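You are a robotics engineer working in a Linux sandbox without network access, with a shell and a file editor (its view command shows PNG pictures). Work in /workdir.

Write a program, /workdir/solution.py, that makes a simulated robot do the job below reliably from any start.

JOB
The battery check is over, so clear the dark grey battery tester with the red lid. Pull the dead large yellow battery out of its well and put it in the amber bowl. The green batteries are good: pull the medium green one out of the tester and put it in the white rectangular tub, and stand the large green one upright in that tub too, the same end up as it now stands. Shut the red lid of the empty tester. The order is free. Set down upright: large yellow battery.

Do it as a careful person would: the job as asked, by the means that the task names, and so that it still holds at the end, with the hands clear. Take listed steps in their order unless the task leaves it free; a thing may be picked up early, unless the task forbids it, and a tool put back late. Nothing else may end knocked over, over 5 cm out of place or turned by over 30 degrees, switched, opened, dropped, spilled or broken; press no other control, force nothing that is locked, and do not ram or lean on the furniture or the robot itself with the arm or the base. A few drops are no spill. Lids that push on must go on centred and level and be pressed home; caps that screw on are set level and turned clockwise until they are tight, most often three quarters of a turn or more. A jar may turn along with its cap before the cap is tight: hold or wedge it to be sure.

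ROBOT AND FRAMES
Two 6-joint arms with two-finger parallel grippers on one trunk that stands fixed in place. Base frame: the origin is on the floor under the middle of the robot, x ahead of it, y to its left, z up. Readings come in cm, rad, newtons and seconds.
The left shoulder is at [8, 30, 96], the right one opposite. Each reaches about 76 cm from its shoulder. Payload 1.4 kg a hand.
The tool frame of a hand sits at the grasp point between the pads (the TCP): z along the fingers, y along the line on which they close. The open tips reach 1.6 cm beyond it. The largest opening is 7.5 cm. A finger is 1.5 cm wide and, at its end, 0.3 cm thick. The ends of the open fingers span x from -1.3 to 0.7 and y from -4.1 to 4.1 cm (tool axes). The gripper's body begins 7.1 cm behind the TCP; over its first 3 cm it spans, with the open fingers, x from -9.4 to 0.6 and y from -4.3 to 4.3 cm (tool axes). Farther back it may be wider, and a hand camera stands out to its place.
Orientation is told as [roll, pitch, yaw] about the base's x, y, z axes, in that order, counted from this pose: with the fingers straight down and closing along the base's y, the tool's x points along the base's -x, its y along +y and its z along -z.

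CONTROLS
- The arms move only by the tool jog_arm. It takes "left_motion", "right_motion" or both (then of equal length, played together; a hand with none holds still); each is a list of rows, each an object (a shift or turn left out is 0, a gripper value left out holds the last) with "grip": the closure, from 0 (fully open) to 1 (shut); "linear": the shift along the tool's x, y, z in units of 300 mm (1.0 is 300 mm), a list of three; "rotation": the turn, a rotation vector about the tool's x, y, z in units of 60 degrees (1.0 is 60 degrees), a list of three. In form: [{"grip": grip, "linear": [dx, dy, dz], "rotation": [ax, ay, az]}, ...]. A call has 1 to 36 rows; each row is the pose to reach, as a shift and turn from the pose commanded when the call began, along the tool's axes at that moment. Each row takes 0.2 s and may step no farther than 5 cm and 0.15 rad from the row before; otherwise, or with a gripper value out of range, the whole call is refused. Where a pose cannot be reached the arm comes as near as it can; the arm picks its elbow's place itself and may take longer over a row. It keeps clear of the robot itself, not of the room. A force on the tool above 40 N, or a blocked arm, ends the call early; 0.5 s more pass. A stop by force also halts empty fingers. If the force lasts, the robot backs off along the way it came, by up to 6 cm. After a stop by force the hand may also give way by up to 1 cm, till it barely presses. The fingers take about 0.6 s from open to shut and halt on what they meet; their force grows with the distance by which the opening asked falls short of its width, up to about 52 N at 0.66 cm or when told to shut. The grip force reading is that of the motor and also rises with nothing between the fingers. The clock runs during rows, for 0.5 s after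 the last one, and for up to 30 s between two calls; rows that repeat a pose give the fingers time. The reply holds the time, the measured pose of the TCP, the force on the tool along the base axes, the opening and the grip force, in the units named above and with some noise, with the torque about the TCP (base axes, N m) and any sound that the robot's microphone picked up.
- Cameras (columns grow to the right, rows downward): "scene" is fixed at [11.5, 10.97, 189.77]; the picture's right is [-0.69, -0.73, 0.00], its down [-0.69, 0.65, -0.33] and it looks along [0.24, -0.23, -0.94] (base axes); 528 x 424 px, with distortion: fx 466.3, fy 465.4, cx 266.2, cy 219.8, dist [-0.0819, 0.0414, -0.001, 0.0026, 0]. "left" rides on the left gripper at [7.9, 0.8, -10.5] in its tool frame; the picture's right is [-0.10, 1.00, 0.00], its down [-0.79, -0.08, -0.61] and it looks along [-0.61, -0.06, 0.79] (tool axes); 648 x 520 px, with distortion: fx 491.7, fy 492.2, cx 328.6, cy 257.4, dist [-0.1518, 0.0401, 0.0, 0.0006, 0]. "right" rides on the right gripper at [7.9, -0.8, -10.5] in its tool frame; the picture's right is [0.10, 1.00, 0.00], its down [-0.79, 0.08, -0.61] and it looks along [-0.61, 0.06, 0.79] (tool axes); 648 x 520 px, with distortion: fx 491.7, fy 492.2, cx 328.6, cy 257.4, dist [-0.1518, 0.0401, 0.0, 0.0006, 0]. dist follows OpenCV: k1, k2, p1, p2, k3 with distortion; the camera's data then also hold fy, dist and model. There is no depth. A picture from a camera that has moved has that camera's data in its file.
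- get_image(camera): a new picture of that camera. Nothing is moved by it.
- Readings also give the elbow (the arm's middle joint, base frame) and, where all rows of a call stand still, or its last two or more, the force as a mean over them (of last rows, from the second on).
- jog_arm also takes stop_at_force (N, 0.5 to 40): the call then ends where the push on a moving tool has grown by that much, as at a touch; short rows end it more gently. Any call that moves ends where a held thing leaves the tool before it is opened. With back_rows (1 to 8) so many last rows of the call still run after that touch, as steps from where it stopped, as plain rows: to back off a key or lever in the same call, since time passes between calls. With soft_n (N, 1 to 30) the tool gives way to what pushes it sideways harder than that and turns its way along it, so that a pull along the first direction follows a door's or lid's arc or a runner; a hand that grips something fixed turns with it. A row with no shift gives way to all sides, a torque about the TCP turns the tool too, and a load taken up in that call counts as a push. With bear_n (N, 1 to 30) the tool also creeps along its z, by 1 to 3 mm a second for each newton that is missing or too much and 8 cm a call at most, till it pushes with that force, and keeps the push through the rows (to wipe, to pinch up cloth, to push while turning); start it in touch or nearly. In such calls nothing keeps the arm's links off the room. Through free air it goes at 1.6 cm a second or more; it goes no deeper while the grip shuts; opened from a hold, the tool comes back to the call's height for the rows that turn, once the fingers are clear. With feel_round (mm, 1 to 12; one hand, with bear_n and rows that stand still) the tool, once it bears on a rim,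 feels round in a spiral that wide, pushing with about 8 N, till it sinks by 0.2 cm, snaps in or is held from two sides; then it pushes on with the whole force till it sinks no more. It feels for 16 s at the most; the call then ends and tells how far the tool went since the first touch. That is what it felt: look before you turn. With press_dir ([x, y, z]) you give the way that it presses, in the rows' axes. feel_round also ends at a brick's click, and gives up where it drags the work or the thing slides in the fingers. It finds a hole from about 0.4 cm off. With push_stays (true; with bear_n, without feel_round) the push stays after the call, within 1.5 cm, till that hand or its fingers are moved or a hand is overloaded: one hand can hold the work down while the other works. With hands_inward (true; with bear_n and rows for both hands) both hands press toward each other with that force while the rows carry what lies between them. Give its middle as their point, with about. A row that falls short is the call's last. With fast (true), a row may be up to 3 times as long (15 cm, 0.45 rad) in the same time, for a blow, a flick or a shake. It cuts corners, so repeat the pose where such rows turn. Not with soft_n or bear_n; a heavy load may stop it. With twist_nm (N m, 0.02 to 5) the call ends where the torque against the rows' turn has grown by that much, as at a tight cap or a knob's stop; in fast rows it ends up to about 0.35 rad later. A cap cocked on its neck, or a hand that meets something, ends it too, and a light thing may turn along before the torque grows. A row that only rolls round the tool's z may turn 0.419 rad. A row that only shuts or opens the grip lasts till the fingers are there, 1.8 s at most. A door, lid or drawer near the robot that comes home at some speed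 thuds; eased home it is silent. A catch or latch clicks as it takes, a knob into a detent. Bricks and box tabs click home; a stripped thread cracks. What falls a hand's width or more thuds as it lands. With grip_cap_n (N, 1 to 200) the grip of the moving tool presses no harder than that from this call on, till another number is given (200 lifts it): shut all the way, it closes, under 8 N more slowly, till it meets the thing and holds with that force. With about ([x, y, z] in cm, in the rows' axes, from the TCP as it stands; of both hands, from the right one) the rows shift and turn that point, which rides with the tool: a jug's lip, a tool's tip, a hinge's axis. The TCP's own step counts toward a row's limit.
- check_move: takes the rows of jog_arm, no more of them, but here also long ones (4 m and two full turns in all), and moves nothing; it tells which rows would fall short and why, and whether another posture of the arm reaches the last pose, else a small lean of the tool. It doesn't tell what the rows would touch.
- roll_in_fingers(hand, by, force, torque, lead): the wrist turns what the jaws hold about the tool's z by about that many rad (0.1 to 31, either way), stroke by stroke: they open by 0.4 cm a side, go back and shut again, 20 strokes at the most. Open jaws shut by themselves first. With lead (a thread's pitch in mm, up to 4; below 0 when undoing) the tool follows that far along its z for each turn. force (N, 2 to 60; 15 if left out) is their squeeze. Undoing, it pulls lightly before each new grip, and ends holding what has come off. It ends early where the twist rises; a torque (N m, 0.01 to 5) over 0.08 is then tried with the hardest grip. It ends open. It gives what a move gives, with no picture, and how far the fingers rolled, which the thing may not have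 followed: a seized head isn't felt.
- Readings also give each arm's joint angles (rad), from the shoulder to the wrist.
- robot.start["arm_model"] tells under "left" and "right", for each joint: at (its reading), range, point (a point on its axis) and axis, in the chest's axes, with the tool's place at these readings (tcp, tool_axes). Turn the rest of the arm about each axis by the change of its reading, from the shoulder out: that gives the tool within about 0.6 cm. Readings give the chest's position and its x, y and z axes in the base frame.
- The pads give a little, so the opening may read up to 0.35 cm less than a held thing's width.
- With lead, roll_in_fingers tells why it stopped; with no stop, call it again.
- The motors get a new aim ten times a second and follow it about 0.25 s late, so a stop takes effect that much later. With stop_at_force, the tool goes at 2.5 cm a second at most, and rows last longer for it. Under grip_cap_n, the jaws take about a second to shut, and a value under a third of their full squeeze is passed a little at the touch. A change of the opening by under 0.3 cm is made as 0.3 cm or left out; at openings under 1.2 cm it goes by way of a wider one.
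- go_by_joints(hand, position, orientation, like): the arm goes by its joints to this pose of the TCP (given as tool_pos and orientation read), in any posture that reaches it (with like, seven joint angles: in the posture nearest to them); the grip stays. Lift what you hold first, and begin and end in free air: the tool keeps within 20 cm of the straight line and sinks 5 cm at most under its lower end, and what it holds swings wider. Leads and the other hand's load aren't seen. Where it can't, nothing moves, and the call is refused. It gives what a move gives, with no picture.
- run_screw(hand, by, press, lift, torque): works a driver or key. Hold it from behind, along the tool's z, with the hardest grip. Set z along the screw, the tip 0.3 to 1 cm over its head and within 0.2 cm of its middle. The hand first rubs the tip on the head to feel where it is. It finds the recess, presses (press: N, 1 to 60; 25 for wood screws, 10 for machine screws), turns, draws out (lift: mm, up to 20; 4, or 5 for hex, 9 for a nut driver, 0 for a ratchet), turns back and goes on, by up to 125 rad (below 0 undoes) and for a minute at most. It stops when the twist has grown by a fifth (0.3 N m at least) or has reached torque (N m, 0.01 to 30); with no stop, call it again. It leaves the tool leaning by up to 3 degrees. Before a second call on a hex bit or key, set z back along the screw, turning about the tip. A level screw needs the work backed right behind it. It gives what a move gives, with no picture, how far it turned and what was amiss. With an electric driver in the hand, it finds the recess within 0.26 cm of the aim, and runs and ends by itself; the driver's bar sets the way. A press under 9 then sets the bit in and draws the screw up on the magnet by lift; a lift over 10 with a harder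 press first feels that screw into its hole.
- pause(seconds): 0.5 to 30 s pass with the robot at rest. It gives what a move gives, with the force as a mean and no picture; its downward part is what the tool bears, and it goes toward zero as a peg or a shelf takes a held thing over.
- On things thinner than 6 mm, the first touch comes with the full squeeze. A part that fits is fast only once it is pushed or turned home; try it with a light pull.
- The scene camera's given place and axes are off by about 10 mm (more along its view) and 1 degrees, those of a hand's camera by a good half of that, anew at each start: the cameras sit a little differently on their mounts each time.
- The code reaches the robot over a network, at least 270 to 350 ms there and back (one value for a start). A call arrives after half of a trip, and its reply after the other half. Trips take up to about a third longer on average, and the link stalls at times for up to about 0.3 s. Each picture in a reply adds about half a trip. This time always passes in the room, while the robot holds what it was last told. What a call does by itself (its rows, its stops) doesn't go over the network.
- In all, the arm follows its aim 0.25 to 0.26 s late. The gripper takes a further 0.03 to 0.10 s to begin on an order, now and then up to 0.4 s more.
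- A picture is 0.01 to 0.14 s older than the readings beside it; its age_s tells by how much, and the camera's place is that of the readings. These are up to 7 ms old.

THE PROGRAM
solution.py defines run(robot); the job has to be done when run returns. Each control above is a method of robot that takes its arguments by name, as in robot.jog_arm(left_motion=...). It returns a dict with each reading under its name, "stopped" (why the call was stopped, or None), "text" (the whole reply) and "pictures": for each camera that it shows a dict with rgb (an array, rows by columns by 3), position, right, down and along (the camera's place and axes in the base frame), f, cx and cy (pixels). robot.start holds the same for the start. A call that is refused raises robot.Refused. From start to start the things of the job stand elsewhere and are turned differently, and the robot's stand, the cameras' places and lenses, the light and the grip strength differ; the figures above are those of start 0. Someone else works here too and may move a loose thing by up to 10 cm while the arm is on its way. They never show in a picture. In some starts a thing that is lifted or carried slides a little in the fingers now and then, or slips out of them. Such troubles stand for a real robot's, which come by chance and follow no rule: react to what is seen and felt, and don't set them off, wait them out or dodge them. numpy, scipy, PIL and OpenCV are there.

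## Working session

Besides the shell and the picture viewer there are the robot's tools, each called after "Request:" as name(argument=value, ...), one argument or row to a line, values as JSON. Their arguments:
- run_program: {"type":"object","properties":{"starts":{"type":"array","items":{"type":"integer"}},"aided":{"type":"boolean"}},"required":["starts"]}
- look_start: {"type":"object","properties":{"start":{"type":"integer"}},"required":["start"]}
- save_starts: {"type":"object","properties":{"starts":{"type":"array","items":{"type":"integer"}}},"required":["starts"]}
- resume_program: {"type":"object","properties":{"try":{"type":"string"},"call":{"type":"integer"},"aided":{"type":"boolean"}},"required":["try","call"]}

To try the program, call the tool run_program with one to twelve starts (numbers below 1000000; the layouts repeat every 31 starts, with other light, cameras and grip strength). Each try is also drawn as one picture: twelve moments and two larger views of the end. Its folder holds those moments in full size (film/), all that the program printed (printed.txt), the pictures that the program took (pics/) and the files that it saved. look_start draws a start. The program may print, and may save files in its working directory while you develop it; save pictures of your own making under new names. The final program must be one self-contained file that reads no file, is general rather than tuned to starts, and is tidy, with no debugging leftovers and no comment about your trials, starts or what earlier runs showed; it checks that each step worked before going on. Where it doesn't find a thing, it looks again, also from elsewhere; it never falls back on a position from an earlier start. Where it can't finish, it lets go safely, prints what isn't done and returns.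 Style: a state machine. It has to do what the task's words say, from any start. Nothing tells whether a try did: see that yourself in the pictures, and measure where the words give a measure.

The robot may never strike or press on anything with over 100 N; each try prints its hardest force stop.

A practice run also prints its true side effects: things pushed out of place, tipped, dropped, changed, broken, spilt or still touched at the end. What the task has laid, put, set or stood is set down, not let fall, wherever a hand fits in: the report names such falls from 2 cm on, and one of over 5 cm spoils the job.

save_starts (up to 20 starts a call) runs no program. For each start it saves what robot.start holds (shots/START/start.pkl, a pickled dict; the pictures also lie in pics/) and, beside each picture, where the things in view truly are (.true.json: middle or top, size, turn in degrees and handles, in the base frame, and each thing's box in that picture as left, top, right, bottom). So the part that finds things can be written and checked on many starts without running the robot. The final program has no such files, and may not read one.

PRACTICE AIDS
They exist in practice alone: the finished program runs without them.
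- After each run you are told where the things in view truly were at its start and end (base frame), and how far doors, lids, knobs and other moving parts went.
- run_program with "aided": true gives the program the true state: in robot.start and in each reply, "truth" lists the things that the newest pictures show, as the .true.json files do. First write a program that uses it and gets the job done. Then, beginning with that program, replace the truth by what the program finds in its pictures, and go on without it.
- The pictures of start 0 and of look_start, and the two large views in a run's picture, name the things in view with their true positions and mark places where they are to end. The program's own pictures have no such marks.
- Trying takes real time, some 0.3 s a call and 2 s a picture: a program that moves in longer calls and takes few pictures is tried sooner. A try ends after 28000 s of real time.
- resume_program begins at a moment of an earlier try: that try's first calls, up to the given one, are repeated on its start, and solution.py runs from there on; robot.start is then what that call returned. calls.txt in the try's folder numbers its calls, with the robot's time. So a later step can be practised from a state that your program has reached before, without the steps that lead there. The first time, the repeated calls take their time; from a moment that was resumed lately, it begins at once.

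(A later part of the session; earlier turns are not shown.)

```bash
cd /workdir && cat src/30_vision.py
```

```text
# ---------------------------------------------------------------- pictures

LABEL_TINTS = {"green": (-2.2, 2.2, 0.0), "yellow": (-1.2, 2.7, -1.5)}


def camera_pose(picture):
    axes = np.c_[picture["right"], picture["down"], picture["along"]]
    return Pose(np.array(picture["position"], float), rot(rotvec(axes)))


def ramp(value, low, high):
    return np.clip((value - low) / (high - low), 0, 1)


def sample(image, pixels):
    return map_coordinates(image, [pixels[..., 1], pixels[..., 0]], order=1, mode="nearest")


class View:
    """A picture with its camera's pose and a map for each colour that is looked for."""

    def __init__(self, picture, camera=None, blur=0.6):
        self.picture, self.camera = picture, camera or camera_pose(picture)
        self.focal = np.array([picture["f"], picture.get("fy", picture["f"])])
        self.centre = np.array([picture["cx"], picture["cy"]])
        self.dist = np.array(picture.get("dist", np.zeros(5)), float)
        self.image = image = cv2.GaussianBlur(picture["rgb"].astype(np.float32), (0, 0), blur)
        self.hidden, self.screens = np.zeros(image.shape[:2], bool), []
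        r, g, b = np.moveaxis(image / (image.max(2, keepdims=True) + 12), 2, 0)
        light = np.log(image.mean(2) + 8) / 1.2
        self.maps = {
            "red": ramp(r - g - 0.6 * np.abs(g - b), 0.1, 0.36),
            "orange": ramp(r - b, 0.3, 0.5) * ramp(r - g, 0.1, 0.2) * ramp(g - b, 0.03, 0.1),
            "yellow": ramp(np.minimum(r, g) - b - 0.8 * np.maximum(np.abs(r - g) - 0.2, 0), 0.15, 0.5),
            "green": ramp(g - r - 1.5 * np.maximum(b - g, 0), 0.03, 0.28),
            "pale": light,
            "dark": -light,
            "bare": light,
        }

    def label_view(self, colour, distance):
        """This view with a map for labels that far away, in which their print is filled in."""
        size = 2 * int(0.4 * self.focal[0] / distance) + 1
        disc = cv2.getStructuringElement(cv2.MORPH_ELLIPSE, (size, size))
        tint = self.image @ np.float32(LABEL_TINTS[colour]) / (cv2.GaussianBlur(self.image.max(2), (0, 0), 10) + 12)
        view = copy(self)
        view.maps = {**self.maps, colour: 0.55 * np.tanh(cv2.morphologyEx(tint, cv2.MORPH_CLOSE, disc) / 0.45)}
        return view

    def project(self, points):
        local = self.camera.inner(points)
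        depth = np.maximum(local[..., 2], 0.1)
        x, y = local[..., 0] / depth, local[..., 1] / depth
        k1, k2, p1, p2, k3 = self.dist
        r2 = np.minimum(x * x + y * y, 1.5)
        gain = 1 + r2 * (k1 + r2 * (k2 + r2 * k3))
        return self.centre + self.focal * np.stack([x * (gain + 2 * p1 * y) + p2 * (r2 + 2 * x * x),
                                                    y * (gain + 2 * p2 * x) + p1 * (r2 + 2 * y * y)], -1)

    def on_plane(self, pixel, height):
        """The point at that height which the pixel shows, or None if it looks over the plane."""
        flat = ((np.array(pixel, float) - self.centre) / self.focal).reshape(1, 1, 2)
        ray = self.camera.R @ np.r_[cv2.undistortPoints(flat, np.eye(3), self.dist).ravel(), 1]
        length = (height - self.camera.p[2]) / (ray[2] or 1e-9)
        return self.camera.p + length * ray if 0 < length < 200 else None

    def shows(self, pixels):
        size = np.array(self.hidden.shape[::-1])
        column, row = np.moveaxis(np.clip(pixels, 0, size - 1).astype(int), -1, 0)
        return ((pixels > 2) & (pixels < size - 3)).all(-1) & ~self.hidden[row, column]

    def screened(self, points):
        """Which of these points lie behind one of the things listed as screens."""
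        behind = np.zeros(len(points), bool)
        for model, pose in self.screens:
            eye = pose.inner(self.camera.p)
            for part in model.parts:
                length = part.hit(eye, pose.inner(points) - eye)
                behind |= (length > 0) & (length < 1)
        return behind

    def sees(self, points):
        return self.shows(self.project(points)) & ~self.screened(points)


class HandView(View):
    """A picture from a hand camera, in which the gripper hides a part."""

    def __init__(self, picture, hand, joints):
        super().__init__(picture, blur=0.9)
        self.hand, self.joints, self.width = hand, joints, hand.width
        self.place()

    def place(self):
        """Set the camera's pose and the gripper's mask from the hand's present calibration."""
        self.tool = self.hand.true(self.joints)
        self.camera = self.tool @ self.hand.mount
        mask = np.zeros(self.hidden.shape, np.uint8)
        for corners in Fingers(self.width).faces():
            rim = np.vstack([np.linspace(a, b, 6) for a, b in zip(corners, np.roll(corners, -1, 0))])
            cv2.fillPoly(mask, [self.project(self.tool.outer(rim)).astype(np.int32)], 1)
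        self.hidden = cv2.dilate(mask, np.ones((7, 7), np.uint8)) > 0


# ---------------------------------------------------------------- shapes

class Box:
    def __init__(self, colour, low, high, pose=ORIGIN):
        self.colour, self.ends, self.pose = colour, np.array([low, high], float), pose

    def hit(self, eye, rays):
        rays = rays @ self.pose.R
        along = (self.ends - self.pose.inner(eye))[:, None] / np.where(np.abs(rays) < 1e-9, 1e-9, rays)
        enter, leave = along.min(0).max(1), along.max(0).min(1)
        return np.where(enter <= leave, enter, np.inf)

    def edges(self, eye):
        points, ways = [], []
        for axis, way in enumerate(np.eye(3)):
            low, high = self.ends[:, axis]
            steps = np.linspace(low, high, max(2, int((high - low) / 0.4) + 1))[1:-1]
            for picks in ((0, 0), (0, 1), (1, 0), (1, 1)):
                corner = self.ends[np.roll((0,) + picks, axis), range(3)] * (1 - way)
                points.append(corner + steps[:, None] * way)
                ways.append(np.tile(way, (len(steps), 1)))
        return self.pose.outer(np.vstack(points)), np.vstack(ways) @ self.pose.R.T


class Cylinder:
    def __init__(self, colour, radius, low, high, centre=(0, 0)):
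        self.colour, self.radius, self.ends, self.centre = colour, radius, (low, high), np.r_[centre, 0.0]

    def hit(self, eye, rays):
        eye = eye - self.centre
        a, b = (rays[:, :2] ** 2).sum(1) + 1e-12, rays[:, :2] @ eye[:2]
        square = b * b - a * (eye[:2] @ eye[:2] - self.radius ** 2)
        half = np.sqrt(np.maximum(square, 0))
        caps = (np.array(self.ends) - eye[2])[:, None] / np.where(np.abs(rays[:, 2]) < 1e-9, 1e-9, rays[:, 2])
        enter, leave = np.maximum((-b - half) / a, caps.min(0)), np.minimum((half - b) / a, caps.max(0))
        return np.where((square > 0) & (enter <= leave), enter, np.inf)

    def edges(self, eye):
        eye = eye - self.centre
        graze = np.arccos(min(1, self.radius / (norm(eye[:2]) + 1e-9)))
        heights = np.linspace(*self.ends, max(4, int((self.ends[1] - self.ends[0]) / 0.2) + 2))[1:-1]
        angles = bearing(eye) + np.linspace(0, 2 * np.pi, 32, endpoint=False)
        ring = np.c_[np.cos(angles), np.sin(angles), 0 * angles]
        points = [self.radius * heading(bearing(eye) + turn) + heights[:, None] * UP for turn in (-graze, graze)]
        points += [self.radius * ring + end * UP for end in self.ends]
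        ways = [np.tile(UP, (2 * len(heights), 1))] + [np.cross(UP, ring)] * 2
        return np.vstack(points) + self.centre, np.vstack(ways)


class Model:
    """Coloured solids. Where two colours meet in a view, the first of them in COLOURS marks the edge.

    A bare part may be lighter or darker than what lies behind it; a plain one only hides things.
    """

    COLOURS = ("red", "yellow", "green", "pale", "dark", "bare", "plain")
    DARK, BARE, PLAIN = 4, 5, 6

    def __init__(self, parts):
        self.parts = parts
        self.ranks = np.array([self.COLOURS.index(part.colour) for part in parts])

    def cast(self, eye, points):
        """Colour rank and index of the part that each line of sight meets first; past the last if none."""
        lengths = np.array([part.hit(eye, points - eye) for part in self.parts])
        first, met = lengths.argmin(0), np.isfinite(lengths.min(0))
        return np.where(met, self.ranks[first], len(self.COLOURS)), np.where(met, first, len(self.parts))

    def outline(self, eye):
        """Points on the edges seen from eye, the way out of their colour, and that colour's rank."""
        edges = [part.edges(eye) for part in self.parts]
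        points = np.vstack([edge[0] for edge in edges])
        owner = np.repeat(range(len(edges)), [len(edge[0]) for edge in edges])
        normals = unit(np.cross(np.vstack([edge[1] for edge in edges]), points - eye))
        (a, part_a), (b, part_b) = self.cast(eye, points + 0.01 * normals), self.cast(eye, points - 0.01 * normals)
        first, second = np.minimum(a, b), np.maximum(a, b)
        keep = (a != b) & ((part_a == owner) | (part_b == owner)) & (first < self.PLAIN)
        keep &= (first != self.DARK) | (second != self.PLAIN)
        return points[keep], (normals * np.where(a < b, -1, 1)[:, None])[keep], first[keep]


class Fingers:
    """The outline of the two fingers as the hand's own camera sees it, in the tool frame."""

    CORNERS = np.array([[-5.26, 0, -5.0], [-0.66, 0, 1.57], [0.63, 0, 1.6], [0.63, 0.27, 1.6],
                        [0.66, 0.74, -1.11], [0.68, 2.55, -5.5], [0.68, 2.6, -7.5], [0.68, 0, -7.5]])
    POINTS_PER_EDGE = (16, 3, 2, 8, 10)

    def __init__(self, width):
        self.sides = [(self.CORNERS + [0, width / 2, 0]) * [1, side, 1] for side in (-1, 1)]

    def faces(self):
        palm = np.array([[0.6, -6, -5.9], [0.6, 6, -5.9], [0.6, 6, -10], [0.6, -6, -10]])
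        return self.sides + [corners[[0, 1, 2, 7]] for corners in self.sides] + [palm]

    def outline(self, eye):
        points, normals = [], []
        for side, corners in zip((-1, 1), self.sides):
            for a, b, count in zip(corners, corners[1:], self.POINTS_PER_EDGE):
                points.append(np.linspace(a, b, 2 * count + 1)[1::2])
                normals.append(side * unit(np.cross(b - a, points[-1] - eye)))
        points = np.vstack(points)
        return points, np.vstack(normals), np.full(len(points), Model.DARK)


# ---------------------------------------------------------------- fitting shapes to pictures

def trace(view, model, pose):
    """The model's outline in the picture: its points, their pixels, outward normals and colour ranks."""
    points, normals, ranks = model.outline(pose.inner(view.camera.p))
    pixels = view.project(pose.outer(points))
    return points, pixels, unit(view.project(pose.outer(points + 0.05 * normals)) - pixels), ranks


def find_edges(view, model, pose, reach):
    """Look across the outline for the edges. Gives points, edge pixels, normals and edge strengths."""
    points, pixels, normals, ranks = trace(view, model, pose)
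    seen = view.sees(pose.outer(points))
    points, pixels, normals, ranks = points[seen], pixels[seen], normals[seen], ranks[seen]
    steps = np.arange(-reach - 1, reach + 1.01, 0.5)
    profile = np.zeros((len(points), len(steps)))
    for rank in set(ranks):
        own = ranks == rank
        profile[own] = sample(view.maps[Model.COLOURS[rank]], pixels[own, None] + steps[:, None] * normals[own, None])
    fall, steps = profile[:, :-4] - profile[:, 4:], steps[2:-2]
    fall[ranks == Model.BARE] = 2 * np.abs(fall[ranks == Model.BARE])
    best = np.clip((fall * np.exp(-0.5 * (steps / reach) ** 2)).argmax(1), 1, len(steps) - 2)
    before, peak, after = (fall[range(len(best)), best + k] for k in (-1, 0, 1))
    offset = steps[best] + 0.25 * np.clip((before - after) / np.minimum(before - 2 * peak + after, -1e-9), -2, 2)
    strength = ramp(peak, 0.06, 0.25) * np.where(ranks > 2, 0.6, 1)
    return points, pixels + offset[:, None] * normals, normals, strength


def fit(sights, pose, pivot, spread, reaches=(16, 12, 8, 5, 4, 3), start=None):
    """Move a pose until the models lie on their edges in the (view, model) sights.

    The rows of spread are the likely shifts and turns (about pivot). The search begins at
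    the place of start, if given. Gives the pose and the share of the outline that was found.
    """
    def moved(amounts):
        twist = amounts @ spread
        return pose.turned(twist[3:], pivot).shifted(twist[:3])

    def gaps(amounts):
        now = moved(amounts)
        return np.concatenate([((view.project(now.outer(points)) - pixels) * normals).sum(1)
                               for (view, _), (points, pixels, normals, _) in zip(sights, edges)])

    amounts, free = np.linalg.pinv(spread[:, :3].T) @ ((start or pose).p - pose.p), np.eye(len(spread))
    for reach in reaches:
        edges = [find_edges(view, model, moved(amounts), reach) for view, model in sights]
        strength = np.concatenate([edge[3] for edge in edges])
        if len(strength) < 20:
            return pose, 0.0
        for _ in range(3):
            gap = gaps(amounts)
            slope = np.array([gaps(amounts + 1e-3 * step) - gap for step in free]) / 1e-3
            weighted = slope * strength ** 2 / ((reach / 4) ** 2 + gap ** 2)
            amounts = amounts - np.linalg.solve(weighted @ slope.T + free, weighted @ gap + amounts)
    return moved(amounts), np.mean((np.abs(gaps(amounts)) < reaches[-1] / 2) & (strength > 0.15))


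def spread_of(shifts, turns, axes=np.eye(3)):
    return np.diag(np.r_[shifts, turns]) @ np.kron(np.eye(2), axes.T)


def slide(view, model, pose, span, cell):
    """The pixel shift, within span, at which the model's outline meets most contrast, and that contrast."""
    points, pixels, normals, ranks = trace(view, model, pose)
    ranks = np.where(view.screened(pose.outer(points)), -1, ranks)
    count = int(span / cell)
    score = np.zeros((2 * count + 1,) * 2)
    for rank in set(ranks) - {-1}:
        image = cv2.GaussianBlur(view.maps[Model.COLOURS[rank]], (0, 0), 0.7 * cell)[::cell, ::cell]
        free = ~view.hidden[::cell, ::cell]
        image, free = (np.pad(layer, 2 * count + 3) for layer in (image * (0.4 if rank > 2 else 1), free))
        for pixel, normal in zip(pixels[ranks == rank] / cell + count + 3, normals[ranks == rank]):
            ends = np.round([pixel - 1.5 * normal, pixel + 1.5 * normal]).astype(int)
            if ends.min() >= 0 and (ends.max(0) + 2 * count < image.shape[::-1]).all():
                inner, outer = (np.s_[row:row + 2 * count + 1, column:column + 2 * count + 1] for column, row in ends)
                contrast = (image[inner] - image[outer]) * (free[inner] & free[outer])
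                score += np.abs(contrast) if rank == Model.BARE else contrast
    row, column = np.unravel_index(score.argmax(), score.shape)
    return (np.array([column, row]) - count) * cell, score.max() / max(len(pixels), 1)


def fit_mount(hand, views):
    """Measure where the hand's camera sits from the outline of the fingers in its pictures."""
    grid = np.stack(np.meshgrid(*[np.arange(-2, 2.01, 0.2)] * 3), -1).reshape(-1, 3)
    score, sights = -0.4 * norm(grid) ** 2, []
    for view in views:
        view, fingers = View(view.picture, hand.told_mount, blur=1.0), Fingers(view.width)
        points, _, normals, _ = trace(view, fingers, ORIGIN)
        pixels = view.project(points + grid[:, None])
        contrast = sample(view.maps["dark"], pixels - 5 * normals) - sample(view.maps["dark"], pixels + 5 * normals)
        score += np.clip(contrast, -0.2, 0.5).sum(1)
        sights.append((view, fingers))
    start = ORIGIN.shifted(grid[score.argmax()])
    tool, found = fit(sights, start, hand.told_mount.p, spread_of([0.6] * 3, [0.012] * 3), (14, 10, 6, 4, 3))
    return tool.inverse() @ hand.told_mount, found
```

```bash
cd /workdir && cat src/40_things.py
```

```text
# ---------------------------------------------------------------- the things of the job

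class Cell:
    """A battery. Its pose is that of its middle, with z toward the banded end."""

    def __init__(self, name, colour, radius, length, label, well, home, upright):
        self.name, self.colour, self.radius, self.length = name, colour, radius, length
        self.label, self.well, self.home, self.upright = label, well, home, upright
        self.in_well, self.set_down, self.times_taken = well is not None, False, 0
        self.sure_of_ends = np.inf if self.in_well else 0
        self.pose = self.last_place = None
        self.model = Model(self.parts(np.zeros(3), "bare"))
        self.rims = np.array([radius * heading(angle) + share * length * UP
                              for angle in np.arange(8) * 45 * DEG for share in (-0.5, 0, 0.5)])
        self.core = np.linspace(-UP, UP, 5) * (length / 2 - radius)

    def lose(self, place):
        self.in_well, self.pose, self.last_place, self.sure_of_ends = False, None, place, 0

    def weigh_ends(self, evidence):
        """Add up what the pictures say about which end is which, and turn the pose round if they are against it."""
        if self.sure_of_ends < 2 or evidence < 0:
            self.sure_of_ends += evidence
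        if self.sure_of_ends < 0:
            self.pose, self.sure_of_ends = end_for_end(self, self.pose), -self.sure_of_ends

    def span(self, kind):
        """How far apart the fingers stay in this kind of grasp."""
        return self.length if kind == "ends" else 2 * self.radius

    def is_secure(self, held):
        """Whether the fingertips reach well past the battery's end."""
        return abs(held.inner(1.6 * UP)[2]) < self.length / 2 - 0.8

    def release_opening(self, held):
        return FULL_OPENING if abs(held.R[1, 2]) > 0.7 else 2 * self.radius + 1.8

    def released(self, pose):
        """Where the battery comes to rest when it is let go: one that leans a little rocks onto its end."""
        axis = pose.R[:, 2]
        if abs(axis[2]) < 0.8:
            return pose.turned(between(axis, axis * [1, 1, 0]), pose.p)
        end = np.sign(axis[2]) * axis
        return Pose(pose.p + self.length / 2 * (UP - end), np.eye(3) if axis[2] > 0 else FINGERS_DOWN)

    def height(self, pose):
        """How high the middle is over the floor when the battery rests like this."""
        return self.length / 2 * abs(pose.R[2, 2]) + self.radius * norm(pose.R[:2, 2])

    def parts(self, middle, ends):
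        """The label, the band above it and the metal foot."""
        foot, top = middle[2] - self.length / 2, middle[2] + self.length / 2
        return [Cylinder(self.colour, self.radius, foot + 0.04, foot + self.label, middle[:2]),
                Cylinder(ends, self.radius, foot + self.label, top - 0.15, middle[:2]),
                Cylinder(ends, self.radius - 0.03, foot, foot + 0.04, middle[:2])]


class Tester:
    """The battery tester. Its frame lies on the counter under the lid's hinge, x pointing behind it."""

    NAME, LEAST_SCORE = "tester", 0.5
    HINGE = np.array([0, 0, 7.7])
    MIDDLE = np.array([-3, 0, 5.0])
    LID_OPEN, LID_AJAR = 100 * DEG, 4 * DEG
    BODY = [Box("dark", [-7.89, -5.97, 0], [0.38, 5.97, 1.07]),
            Box("dark", [-7.89, -5.97, 1], [-5.93, 5.97, 2.52]),
            Box("dark", [-0.4, -2.93, 1], [0.4, 2.93, 7.2]),
            Box("pale", [-7.6, -5.21, 2.52], [-5.83, 1.55, 2.54]),
            Cylinder("dark", 2.13, 1, 2.79, (-3, 3.4)),
            Cylinder("dark", 1.68, 1, 3.93, (-3, -0.8)),
            Cylinder("dark", 1.08, 1, 3.8, (-3, -4.09))]

    def __init__(self):
        self.pose, self.lid = None, self.LID_OPEN

    def lid_parts(self, angle):
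        pose = Pose(self.HINGE, rot([0, angle, 0]))
        return [Box("red", [-4.56, -5.51, -0.11], [0.29, 5.51, 0.15], pose),
                Box("red", [-6.17, -1.44, -0.11], [-4.46, 1.44, 0.15], pose)]

    def on_lid(self, angle, far):
        """The point of the lid's middle line that far from the hinge, in the tester's frame."""
        return self.HINGE + far * np.array([-np.cos(angle), 0, np.sin(angle)])

    def model(self, cells, lid=None):
        held = [part for cell in cells if cell.in_well for part in cell.parts(cell.well, "plain")]
        return Model(self.BODY + self.lid_parts(self.lid if lid is None else lid) + held)

    def blocks(self):
        """Back, front, half width and height of the base, the wells and the lid."""
        tab = self.on_lid(self.lid, 6.2)
        return [(0.4, -7.9, 6, 2.5), (0.4, -5.1, 5.5, 3.9), (max(0.4, tab[0]), min(-0.4, tab[0]), 5.5, tab[2] + 0.2)]

    def depth(self, points):
        """How far inside the base the points lie, seen from above."""
        return ([4.15, 6] - np.abs(self.pose.inner(points)[..., :2] + [3.75, 0])).min(-1)


class Tub:
    """The white rectangular tub, with its long side along x."""

    NAME, LEAST_SCORE = "tub", 0.47
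    HALF = np.array([10.0, 7.0])
    HEIGHT, FLOOR, WALL = 4.0, 0.4, 0.8
    WALLS = Model([Box("plain", [-10, -7, 0], [10, -6.7, 4]), Box("plain", [-10, 6.7, 0], [10, 7, 4]),
                   Box("plain", [-10, -7, 0], [-9.7, 7, 4]), Box("plain", [9.7, -7, 0], [10, 7, 4])])

    def __init__(self):
        self.pose = None

    def spots(self):
        return self.pose.outer([[x, y, self.FLOOR] for x in (-5.5, -4, -2, 0, 2, 4, 5.5) for y in (-2.5, 0, 2.5)])

    def depth(self, points):
        """How far inside the rim the points lie, seen from above."""
        return (self.HALF - np.abs(self.pose.inner(points)[..., :2])).min(-1)


class Bowl:
    """The shallow amber bowl."""

    NAME, LEAST_SCORE = "bowl", 0.55
    RADIUS, HEIGHT, FLOOR, WALL = 9.8, 4.5, 0.7, 2.5

    def __init__(self):
        self.pose = None

    def spots(self):
        ring = [2 * heading(angle) for angle in np.arange(8) * 45 * DEG]
        return self.pose.outer([0 * UP] + ring) + self.FLOOR * UP

    def depth(self, points):
        """How far inside the rim the points lie, seen from above."""
        return self.RADIUS - norm(self.pose.inner(points)[..., :2])


def job_cells():
    return [Cell("large green battery", "green", 1.62, 6.1, 4.8, None, "tub", True),
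            Cell("large yellow battery", "yellow", 1.62, 6.1, 4.85, np.array([-3, 3.4, 4.25]), "bowl", True),
            Cell("medium green battery", "green", 1.27, 5.0, 3.9, np.array([-3, -0.8, 4.8]), "tub", False)]


def sight_tester(view, model, guess, span):
    """Fit the tester in a hand's picture, searching span pixels round the guess."""
    shift, _ = slide(view, model, guess, span, 4)
    middle = guess.outer(Tester.MIDDLE)
    turn = view.camera.R @ (np.array([-shift[1], shift[0], 0]) / view.focal[0])
    guess = guess.turned(turn, view.camera.p)
    return fit([(view, model)], guess, guess.outer(Tester.MIDDLE), spread_of([1.5] * 3, [0.08] * 3))


def lid_angle(view, tester, pose):
    """The angle at which the lid's outline meets most red edges."""
    def match(angle):
        _, pixels, normals, ranks = trace(view, tester.model([], angle), pose)
        red = (ranks == 0) & view.shows(pixels)
        inner, outer = (sample(view.maps["red"], pixels[red] + side * normals[red]) for side in (-2.5, 2.5))
        return (inner - outer).sum() / (red.sum() + 20)

    return max(np.arange(0, 101) * DEG, key=match)


def sight_cell(view, cell, guess, shifts, turns, axes=np.eye(3)):
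    """Fit a battery in a hand's picture near a guess; shifts and turns (in these axes) tell how near."""
    ray = guess.p - view.camera.p
    pixels_per_cm = view.focal[0] / norm(ray)
    labels, spread = view.label_view(cell.colour, norm(ray)), spread_of(shifts, turns, axes)
    starts = []
    for scale in (0.86, 0.93, 1, 1.07, 1.15):
        start = guess.shifted((scale - 1) * ray)
        shift, contrast = slide(labels, cell.model, start, 1.5 * pixels_per_cm, max(2, int(pixels_per_cm / 12)))
        starts.append((contrast, start.shifted(view.camera.R[:, :2] @ shift * scale / pixels_per_cm)))
    reaches = np.maximum(3, np.round(pixels_per_cm * np.array([0.4, 0.3, 0.2, 0.14, 0.1])))
    fits = [fit([(labels, cell.model)], guess, guess.p, spread, reaches, start)
            for _, start in sorted(starts, key=lambda pair: pair[0])[-3:]]
    pose, found = max(fits, key=lambda pair: pair[1] - 0.02 * norm((pair[0].p - guess.p) @ axes / shifts) ** 2)
    return pose, found * (label_share(view, cell.model, pose, 0) > 0.25)


def sight_held(view, cell, held):
    """A battery's pose in the tool frame. It may have slid down, or swung round the pads, since it was last seen."""
    guesses = [held.shifted(-far * view.tool.R[2]) for far in (0, 1.4, 2.8)]
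    guesses += [held.turned([0, swing * DEG, 0], 0 * UP) for swing in (-20, 20, -40, 40)]
    best, least = held, 0.45
    for guess in guesses:
        pose, found = sight_cell(view, cell, view.tool @ guess, [0.7, 0.2, 0.7], [0.04, 0.15, 0.04], view.tool.R)
        best, least = view.tool.inverse() @ pose if found > least else best, max(least, found, 0.55)
        if found > 0.65:
            break
    return best


def stands(pose):
    return pose.R[2, 2] > 0.975


def on_end(pose):
    return abs(pose.R[2, 2]) > 0.975


def lies(pose):
    return abs(pose.R[2, 2]) < 0.25


def has_moved(pose, before, angle):
    return norm(pose.p - before.p) > 2 or pose.R[:, 2] @ before.R[:, 2] < np.cos(angle)


def sight_resting(view, cell, guess, doubt):
    """Fit a battery that stands, lies or leans within doubt cm of a guess."""
    turns = [0.02, 0.02, 0] if on_end(guess) else [0.06, 0.06, 0.25] if lies(guess) else [0.2, 0.2, 0.2]
    pose, found = sight_cell(view, cell, guess, [doubt, doubt, 0.35 if lies(guess) else 0.6], turns)
    if on_end(pose):
        pose = Pose(pose.p, np.eye(3) if stands(pose) else FINGERS_DOWN)
    return pose, found


def end_for_end(cell, pose):
    """The pose that leaves the label where it is and has the band at its other end."""
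    return pose.turned(np.pi * pose.R[:, 0], pose.outer([0, 0, (cell.label - cell.length) / 2]))


def plus_mark(view, cell, pose):
    """How clearly the ring beyond the label bears a mark in the label's colour, from 0 to 1."""
    facing = bearing(pose.inner(view.camera.p))
    heights = cell.label - cell.length / 2 + np.linspace(0.35, 0.85, 6)
    points = pose.outer([cell.radius * heading(facing + turn) + height * UP
                         for height, turn in product(heights, np.linspace(-76, 76, 39) * DEG)])
    r, g, b = (sample(layer, view.project(points)) for layer in np.moveaxis(view.image, 2, 0))
    tints, seen = (g - (r if cell.colour == "green" else b)) / (g + 12), view.sees(points)
    marks = [ring[shown] - np.percentile(ring[shown], 70)
             for ring, shown in zip(tints.reshape(6, -1), seen.reshape(6, -1)) if shown.sum() > 6]
    return ramp(np.percentile(np.concatenate(marks), 98.5), 0.07, 0.2) if marks else 0.0


def bare_edges(view, cell, pose):
    """The share of the outline of a battery's band and foot that lies on sharp edges, however faint."""
    points, pixels, normals, ranks = trace(view, cell.model, pose)
    bare = (ranks == Model.BARE) & view.sees(pose.outer(points))
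    pixels, normals = pixels[bare, None], normals[bare, None]
    reach = 4.5 + 0.13 * view.focal[0] / norm(pose.p - view.camera.p)
    across = pixels + np.arange(-reach, reach + 0.1, 0.5)[:, None] * normals
    profile = np.mean([sample(view.maps["pale"], across + along * normals @ [[0, 1], [-1, 0]])
                       for along in np.linspace(-3, 3, 5)], 0)
    slope = profile[:, 6:] - profile[:, :-6]
    sharp = np.abs(slope[:, 6:-6] - (slope[:, :-12] + slope[:, 12:]) / 2).max(1)
    return (ramp(sharp, 0.015, 0.05).sum() + 0.8 * 4) / (len(sharp) + 4)


def end_evidence(view, cell, pose):
    """How much a picture says that a battery has its band where the pose has it, and not at the other end."""
    this, other = (bare_edges(view, cell, way) + 0.5 * plus_mark(view, cell, way)
                   for way in (pose, end_for_end(cell, pose)))
    return this - other


def spot_cell(view, cell, pixel, floor):
    """Fits of a battery to a patch of its colour, the best first. Standing is likeliest, then lying, then leaning."""
    distance = norm(view.on_plane(pixel, floor + cell.radius) - view.camera.p)
    labels, pixels_per_cm = view.label_view(cell.colour, distance), view.focal[0] / distance

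    def guess(tilt, yaw):
        pose = Pose(0 * UP, rot(yaw * DEG * UP) @ rot([0, tilt * DEG, 0]))
        to_middle = (cell.length - cell.label) / 2 * pose.R[:, 2]
        label = view.on_plane(pixel, floor + cell.height(pose) - to_middle[2])
        pose = pose.shifted(label + to_middle)
        shift, contrast = slide(labels, cell.model, pose, 2 * pixels_per_cm, max(2, int(pixels_per_cm / 7)))
        shifted = view.on_plane(pixel + shift, label[2])
        return contrast, pose if shifted is None else pose.shifted(shifted - label)

    groups = [[guess(0, 0), guess(180, 0)], [guess(90, yaw) for yaw in range(0, 360, 20)],
              [guess(tilt, yaw) for tilt in (30, 55, 125) for yaw in range(0, 360, 30)]]
    sights = [sight_resting(view, cell, pose, 3) for group in groups
              for _, pose in sorted(group, key=lambda pair: pair[0])[-4:]]
    return sorted(sights, key=lambda pair: -pair[1] - 0.16 * on_end(pair[0]) - 0.1 * lies(pair[0]))


def label_share(view, model, pose, if_unseen):
    """How much of a label, the model's first part, shows its colour where the picture should show it."""
    part, eye = model.parts[0], pose.inner(view.camera.p)
    across = np.linspace(-0.8, 0.8, 7) * part.radius
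    points = np.stack(np.meshgrid(across, across, np.linspace(*part.ends, 12)[1:-1]), -1).reshape(-1, 3)
    points = points[norm(points[:, :2]) < 0.85 * part.radius] + part.centre
    pixels = view.project(pose.outer(points))
    seen = view.sees(pose.outer(points)) & (model.cast(eye, points)[1] == 0)
    return np.mean(sample(view.maps[part.colour], pixels[seen]) > 0.35) if seen.sum() > 10 else if_unseen


def blobs(view, colour, least, known=()):
    """Middle pixel and area of each patch of a colour, the largest first. Known batteries are left out."""
    mask = ((view.maps[colour] > 0.4) & ~view.hidden).astype(np.uint8)
    for cell in known:
        corners = view.project(cell.pose.outer(1.15 * cell.rims)).astype(np.int32)
        cv2.fillConvexPoly(mask, cv2.convexHull(corners), 0)
    mask = cv2.morphologyEx(mask, cv2.MORPH_CLOSE, np.ones((5, 5), np.uint8))
    _, _, stats, middles = cv2.connectedComponentsWithStats(mask)
    areas = stats[1:, cv2.CC_STAT_AREA]
    return [(middles[1 + i], areas[i]) for i in np.argsort(-areas) if areas[i] >= least]
```

```bash
cd /workdir && cat src/50_scene.py
```

```text
# ---------------------------------------------------------------- the scene camera

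class SceneView(View):
    """A picture from the fixed camera, in which the arms hide a part."""

    def __init__(self, picture, hands):
        super().__init__(picture)
        mask = np.zeros(self.hidden.shape, np.uint8)
        for hand in hands:
            for centre, radius in hand.body():
                pixels = (radius + (0.7 if hand.calibrated else 2)) * self.focal[0] / self.camera.inner(centre)[2]
                cv2.circle(mask, tuple(int(value) for value in self.project(centre)), int(pixels), 1, -1)
        self.hidden = mask > 0


class Chart:
    """The counter as seen from straight above, true to scale at one height."""

    STEP, BORDER = 0.25, 14

    def __init__(self, view, height, middle=(55, 0), half=(25, 55)):
        self.places = self.grid(*np.add(half, self.BORDER)) + [middle[0], middle[1], COUNTER + height]
        self.pixels = view.project(self.places).astype(np.float32)
        self.seen = np.float32(view.shows(self.pixels))

    def grid(self, *half):
        x, y = (np.arange(-round(far / self.STEP), round(far / self.STEP) + 1) * self.STEP for far in half)
        return np.stack(np.meshgrid(x, y, [0.0], indexing="ij"), -1)[:, :, 0]

    def draw(self, image):
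        return cv2.remap(np.float32(image), self.pixels, None, cv2.INTER_LINEAR)

    def mean(self, layer, kernel):
        """The layer's mean under a kernel that is set on every place. It shrinks where little is seen."""
        kernel = np.float32(kernel / np.abs(kernel).sum())
        total, weight = (cv2.filter2D(np.float32(image), -1, mask, borderType=cv2.BORDER_CONSTANT)
                         for image, mask in ((layer * self.seen, kernel), (self.seen, np.abs(kernel))))
        return total / (0.85 * weight + 0.15)

    def peak(self, score):
        inside = (slice(int(self.BORDER / self.STEP), -int(self.BORDER / self.STEP)),) * 2
        best = np.unravel_index(score[inside].argmax(), score[inside].shape)
        return score[inside][best], np.r_[self.places[inside][best][:2], COUNTER]


def find_bowl(view, *region):
    """The bowl is an orange disc. Gives how well it shows, and its pose."""
    chart = Chart(view, Bowl.HEIGHT - 0.3, *region)
    radius = norm(chart.grid(12, 12)) - Bowl.RADIUS
    orange = chart.draw(view.maps["orange"])
    rim = chart.mean(orange, (-2 < radius) & (radius < -0.2)) - chart.mean(orange, (0 < radius) & (radius < 1.8))
    score, place = chart.peak(0.7 * rim + 0.3 * chart.mean(orange, radius < 0))
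    return score, level(place)


def find_tub(view, *region):
    """The tub is a rectangle of straight edges round a pale, smooth floor. Gives how well it shows, and its pose."""
    chart = Chart(view, Tub.HEIGHT - 0.3, *region)
    light = chart.draw(view.maps["pale"])
    slope = np.gradient(light, axis=0) + 1j * np.gradient(light, axis=1)
    lines = slope ** 2 / (np.abs(slope) ** 2 + 0.02 ** 2)
    grid, options = chart.grid(13, 13), []
    plain = (np.abs(slope) < 0.02) & (light > np.percentile(light, 90) - 0.55)
    batteries = cv2.dilate(chart.draw(view.maps["green"]), np.ones((11, 11), np.uint8)) > 0.5
    floor = chart.mean(plain | batteries, norm(grid) < Tub.HALF[1] - 2)
    for yaw in np.arange(0, 180, 4) * DEG:
        inside = Tub.HALF - np.abs(level(0 * UP, yaw).inner(grid)[..., :2])
        band = np.exp(-0.5 * ((inside.min(-1) - 0.2) / 0.35) ** 2) * np.sign(inside[..., 1] - inside[..., 0])
        score, place = chart.peak(chart.mean((lines * np.exp(-2j * yaw)).real, band) * ramp(floor, 0, 0.6))
        options.append((score, level(place, yaw)))
    return max(options, key=lambda option: option[0])


def find_tester(view, model, lid):
    """The tester is fitted with the middle of its lid on each red patch. Gives how well it shows, and its pose."""
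    starts = []
    for pixel, _ in blobs(view, "red", 25)[:8]:
        place = view.on_plane(pixel, COUNTER + lid[2])
        for yaw in np.arange(-180, 180, 15) * DEG if place is not None else ():
            guess = level(place - rot(yaw * UP) @ lid, yaw)
            shift, contrast = slide(view, model, guess, 10, 1)
            shifted = view.on_plane(pixel + shift, place[2])
            starts.append((contrast, guess if shifted is None else guess.shifted(shifted - place)))
    spread = spread_of([2, 2, 0], [0, 0, 0.2])
    options = [fit([(view, model)], guess, guess.outer(Tester.MIDDLE), spread, (6, 4, 3, 3))[::-1]
               for _, guess in sorted(starts, key=lambda pair: pair[0])[-4:]]
    return max(options, key=lambda option: option[0], default=(0, None))


def above_or_beside(height, top, beside):
    """Distance from an upright solid, given the height of a point and how far it is beside the solid."""
    above = height - top
    return np.where((above > 0) & (beside > 0), np.hypot(above, beside), np.maximum(above, beside))


class Scene:
    """What is known of the things on the counter, and how pictures update it."""

    def __init__(self, robot, hands):
        self.robot, self.hands, self.cells = robot, hands, job_cells()
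        self.tester, self.tub, self.bowl = Tester(), Tub(), Bowl()
        self.counter = None

    # ---- what is known

    def home(self, cell):
        return getattr(self, cell.home)

    def others(self, cell):
        return [other for other in self.cells if other is not cell and other.pose is not None]

    def is_done(self, cell):
        """A battery that has slipped into its home is not done: it has yet to be set down."""
        return (cell.set_down and cell.pose is not None and self.home(cell).depth(cell.pose.p) > 0
                and (stands(cell.pose) or not cell.upright))

    def floor_at(self, points):
        in_bowl = self.bowl.depth(points)
        return (COUNTER + Tub.FLOOR * (self.tub.depth(points) > 0) + 2.5 * (self.tester.depth(points) > 0.5)
                + (Bowl.FLOOR + 3 * ramp(-in_bowl, -5, 0) ** 2) * (in_bowl > Bowl.WALL))

    def room(self, points, cell):
        """How far the points are from walls, tester and other batteries, less the doubt about their places."""
        high, rooms = points[..., 2] - COUNTER, []
        for home in (self.tub, self.bowl):
            beside = np.abs(home.depth(points) - home.WALL / 2) - home.WALL / 2
            rooms.append(above_or_beside(high, home.HEIGHT, beside) - 0.7)
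        for other in self.others(cell):
            if not (other.in_well and cell.in_well):
                local = other.pose.inner(points)
                beside = norm(local[..., :2]) - other.radius
                rooms.append(above_or_beside(np.abs(local[..., 2]), other.length / 2, beside) - 0.4)
        x, y, _ = np.moveaxis(self.tester.pose.inner(points), -1, 0)
        for back, front, wide, top in self.tester.blocks()[:1 if cell.in_well else 3]:
            rooms.append(above_or_beside(high, top, np.max([x - back, front - x, np.abs(y) - wide], 0)) - 0.3)
        return np.min(rooms, 0)

    def is_counter(self, spot):
        """Whether the counter, which is much paler than the floor, reaches well round this spot."""
        view = self.counter
        ring = view.project([spot + far * heading(angle) for far in (3, 5.5) for angle in np.arange(12) * 30 * DEG])
        pale = np.percentile(view.maps["pale"], 90) - 0.6
        return np.mean(view.shows(ring) & (sample(view.maps["pale"], ring) > pale)) > 0.9

    # ---- the tester, the tub and the bowl

    def look(self):
        return SceneView(self.robot.get_image(camera="scene")["pictures"]["scene"], self.hands)

    def find(self, view, thing, *region):
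        if thing is self.tester:
            return max((find_tester(view, thing.model(self.cells, lid), thing.on_lid(lid, 2.5))
                        for lid in {thing.lid, Tester.LID_OPEN}), key=lambda option: option[0])
        return (find_tub if thing is self.tub else find_bowl)(view, *region)

    def relocate(self, thing, pose):
        """Give a thing a new pose. The batteries in it go along."""
        for cell in self.cells:
            if thing is self.tester and cell.in_well:
                cell.pose = level(pose.outer(cell.well))
            elif thing is self.home(cell) and self.is_done(cell) and norm(pose.p - thing.pose.p) > 1:
                cell.pose = cell.pose.shifted(pose.p - thing.pose.p)
        thing.pose = pose

    def survey(self, view, things, strictness=1.0):
        """Find these things anew. Gives those that did not show."""
        missing = []
        for thing in things:
            score, pose = self.find(view, thing)
            if score > strictness * thing.LEAST_SCORE:
                self.relocate(thing, pose)
            else:
                missing.append(thing)
        return missing

    def follow(self, home):
        """Look whether the tub or bowl, which the arm may partly hide, has been moved. If so, take its new place."""
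        view = self.look()
        (here, _), (best, pose) = (self.find(view, home, home.pose.p, (far, far)) for far in (1.5, 12))
        moved = best > max(here + 0.15, home.LEAST_SCORE)
        if moved:
            self.relocate(home, pose)
        return moved

    def see_tester(self, view, model=None):
        """Update the tester from a hand's picture. Gives its pose as this picture shows it."""
        model, known = model or self.tester.model(self.cells), self.tester.pose
        pose, found = fit([(view, model)], known, known.outer(Tester.MIDDLE), spread_of([1] * 3, [0.02, 0.02, 0.04]))
        if found < 0.6:
            pose, found = max((pose, found), sight_tester(view, model, known, 240), key=lambda pair: pair[1])
        if found < 0.5:
            raise Setback("the tester is not where it was")
        upright = level(0 * UP, bearing(pose.R[:, 0]))
        self.tester.pose = upright.shifted(pose.outer(Tester.MIDDLE) - upright.outer(Tester.MIDDLE))
        for cell in self.cells:
            if cell.in_well:
                cell.pose = level(pose.outer(cell.well))
        return pose

    def see_lid(self, view):
        self.tester.lid = lid_angle(view, self.tester, self.see_tester(view, Model(Tester.BODY)))

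    # ---- the batteries

    def see_well(self, view, cell):
        """Update the tester, and look whether this battery is in its well."""
        pose = self.see_tester(view)
        cell.in_well = label_share(view, Model(cell.parts(cell.well, "plain") + Tester.BODY), pose, 1) > 0.15
        cell.pose = level(pose.outer(cell.well)) if cell.in_well else None
        return cell.in_well

    def check_well(self, view, cell):
        """Look whether a lost battery has gone back into its well."""
        seat = level(self.see_tester(view).outer(cell.well))
        self.screen(view, cell)
        pose, found = sight_resting(view, cell, seat, 1)
        if found > 0.5 and norm(pose.p - seat.p) < 0.7 and end_evidence(view, cell, seat) >= 0:
            cell.in_well, cell.pose, cell.sure_of_ends = True, seat, np.inf

    def screen(self, view, cell):
        """Tell the view what may hide a part of this battery."""
        view.screens = [(Tub.WALLS, self.tub.pose), (self.tester.model([]), self.tester.pose)]
        view.screens += [(other.model, other.pose) for other in self.others(cell)]

    def off_floor(self, cell, pose):
        """How far a battery in this pose is from the height at which it would rest there."""
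        return abs(pose.p[2] - self.floor_at(pose.p) - cell.height(pose))

    def overlaps(self, cell, pose):
        """Whether a battery in this pose would run through another one."""
        return any(norm(pose.outer(cell.core)[:, None] - other.pose.outer(other.core)).min()
                   < 0.65 * (cell.radius + other.radius) for other in self.others(cell))

    def in_sight(self, view, cell):
        """How much of a battery the view should show."""
        self.screen(view, cell)
        return view.sees(cell.pose.outer(cell.rims)).mean()

    def see_cell(self, view, cell):
        """Update a battery from a hand's picture. Gives whether it is about where it was."""
        place = cell.pose.p
        if cell.in_well:
            there = self.see_well(view, cell)
        else:
            self.screen(view, cell)
            cell.pose, found = sight_resting(view, cell, cell.pose, 1.5)
            lies_still = lies(cell.pose) and norm(cell.pose.p - place) < 0.7
            there = found > (0.25 if lies_still else 0.4) and self.off_floor(cell, cell.pose) < 2.5
            cell.weigh_ends(end_evidence(view, cell, cell.pose))
        if not there:
            cell.lose(place)
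        return there

    def spot(self, view, cell):
        """Search a hand's picture for a lost battery. One that the picture's edge cuts off needs another look.

        A battery that has not been taken yet still has its proper end up.
        """
        self.screen(view, cell)
        for pixel, area in blobs(view, cell.colour, 150, self.others(cell))[:5]:
            middle = view.on_plane(pixel, COUNTER + 2.5)
            if middle is None or norm(middle - view.camera.p) > 60 or view.on_plane(pixel, COUNTER + 7) is None:
                continue
            if 0.15 < area / (2 * cell.radius * cell.label * (view.focal[0] / norm(middle - view.camera.p)) ** 2) < 2.5:
                sights = spot_cell(view, cell, pixel, self.floor_at(middle))
                pose, found = next((sight for sight in sights if not self.overlaps(cell, sight[0])), (None, 0))
                if found > 0.55 and self.off_floor(cell, pose) < 1.7:
                    cell.last_place = pose.p
                    if view.shows(view.project(pose.outer(cell.rims))).mean() > 0.85:
                        cell.pose = pose
                        cell.weigh_ends(end_evidence(view, cell, pose) + 3 * pose.R[2, 2] * (not cell.times_taken))
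                    return

    def take_stock(self, view):
        """Check the loose batteries that a hand's picture should show, and search it for the lost ones."""
        for cell in self.cells:
            if cell.pose is not None and not cell.in_well:
                if self.in_sight(view, cell) > 0.6 and norm(cell.pose.p - view.camera.p) < 42:
                    self.see_cell(view, cell)
        for cell in self.cells:
            if cell.pose is None:
                self.spot(view, cell)

    def patches(self, cell):
        """Places where the scene camera shows the colour of a lost battery, the likeliest first."""
        view = self.look()
        near = self.tester.pose.p if cell.last_place is None else cell.last_place
        places = [view.on_plane(pixel, COUNTER + cell.radius)
                  for pixel, area in blobs(view, cell.colour, 15, self.others(cell)) if area < 900]
        return sorted((place for place in places if norm(place - near) < 35), key=lambda place: norm(place - near))
```

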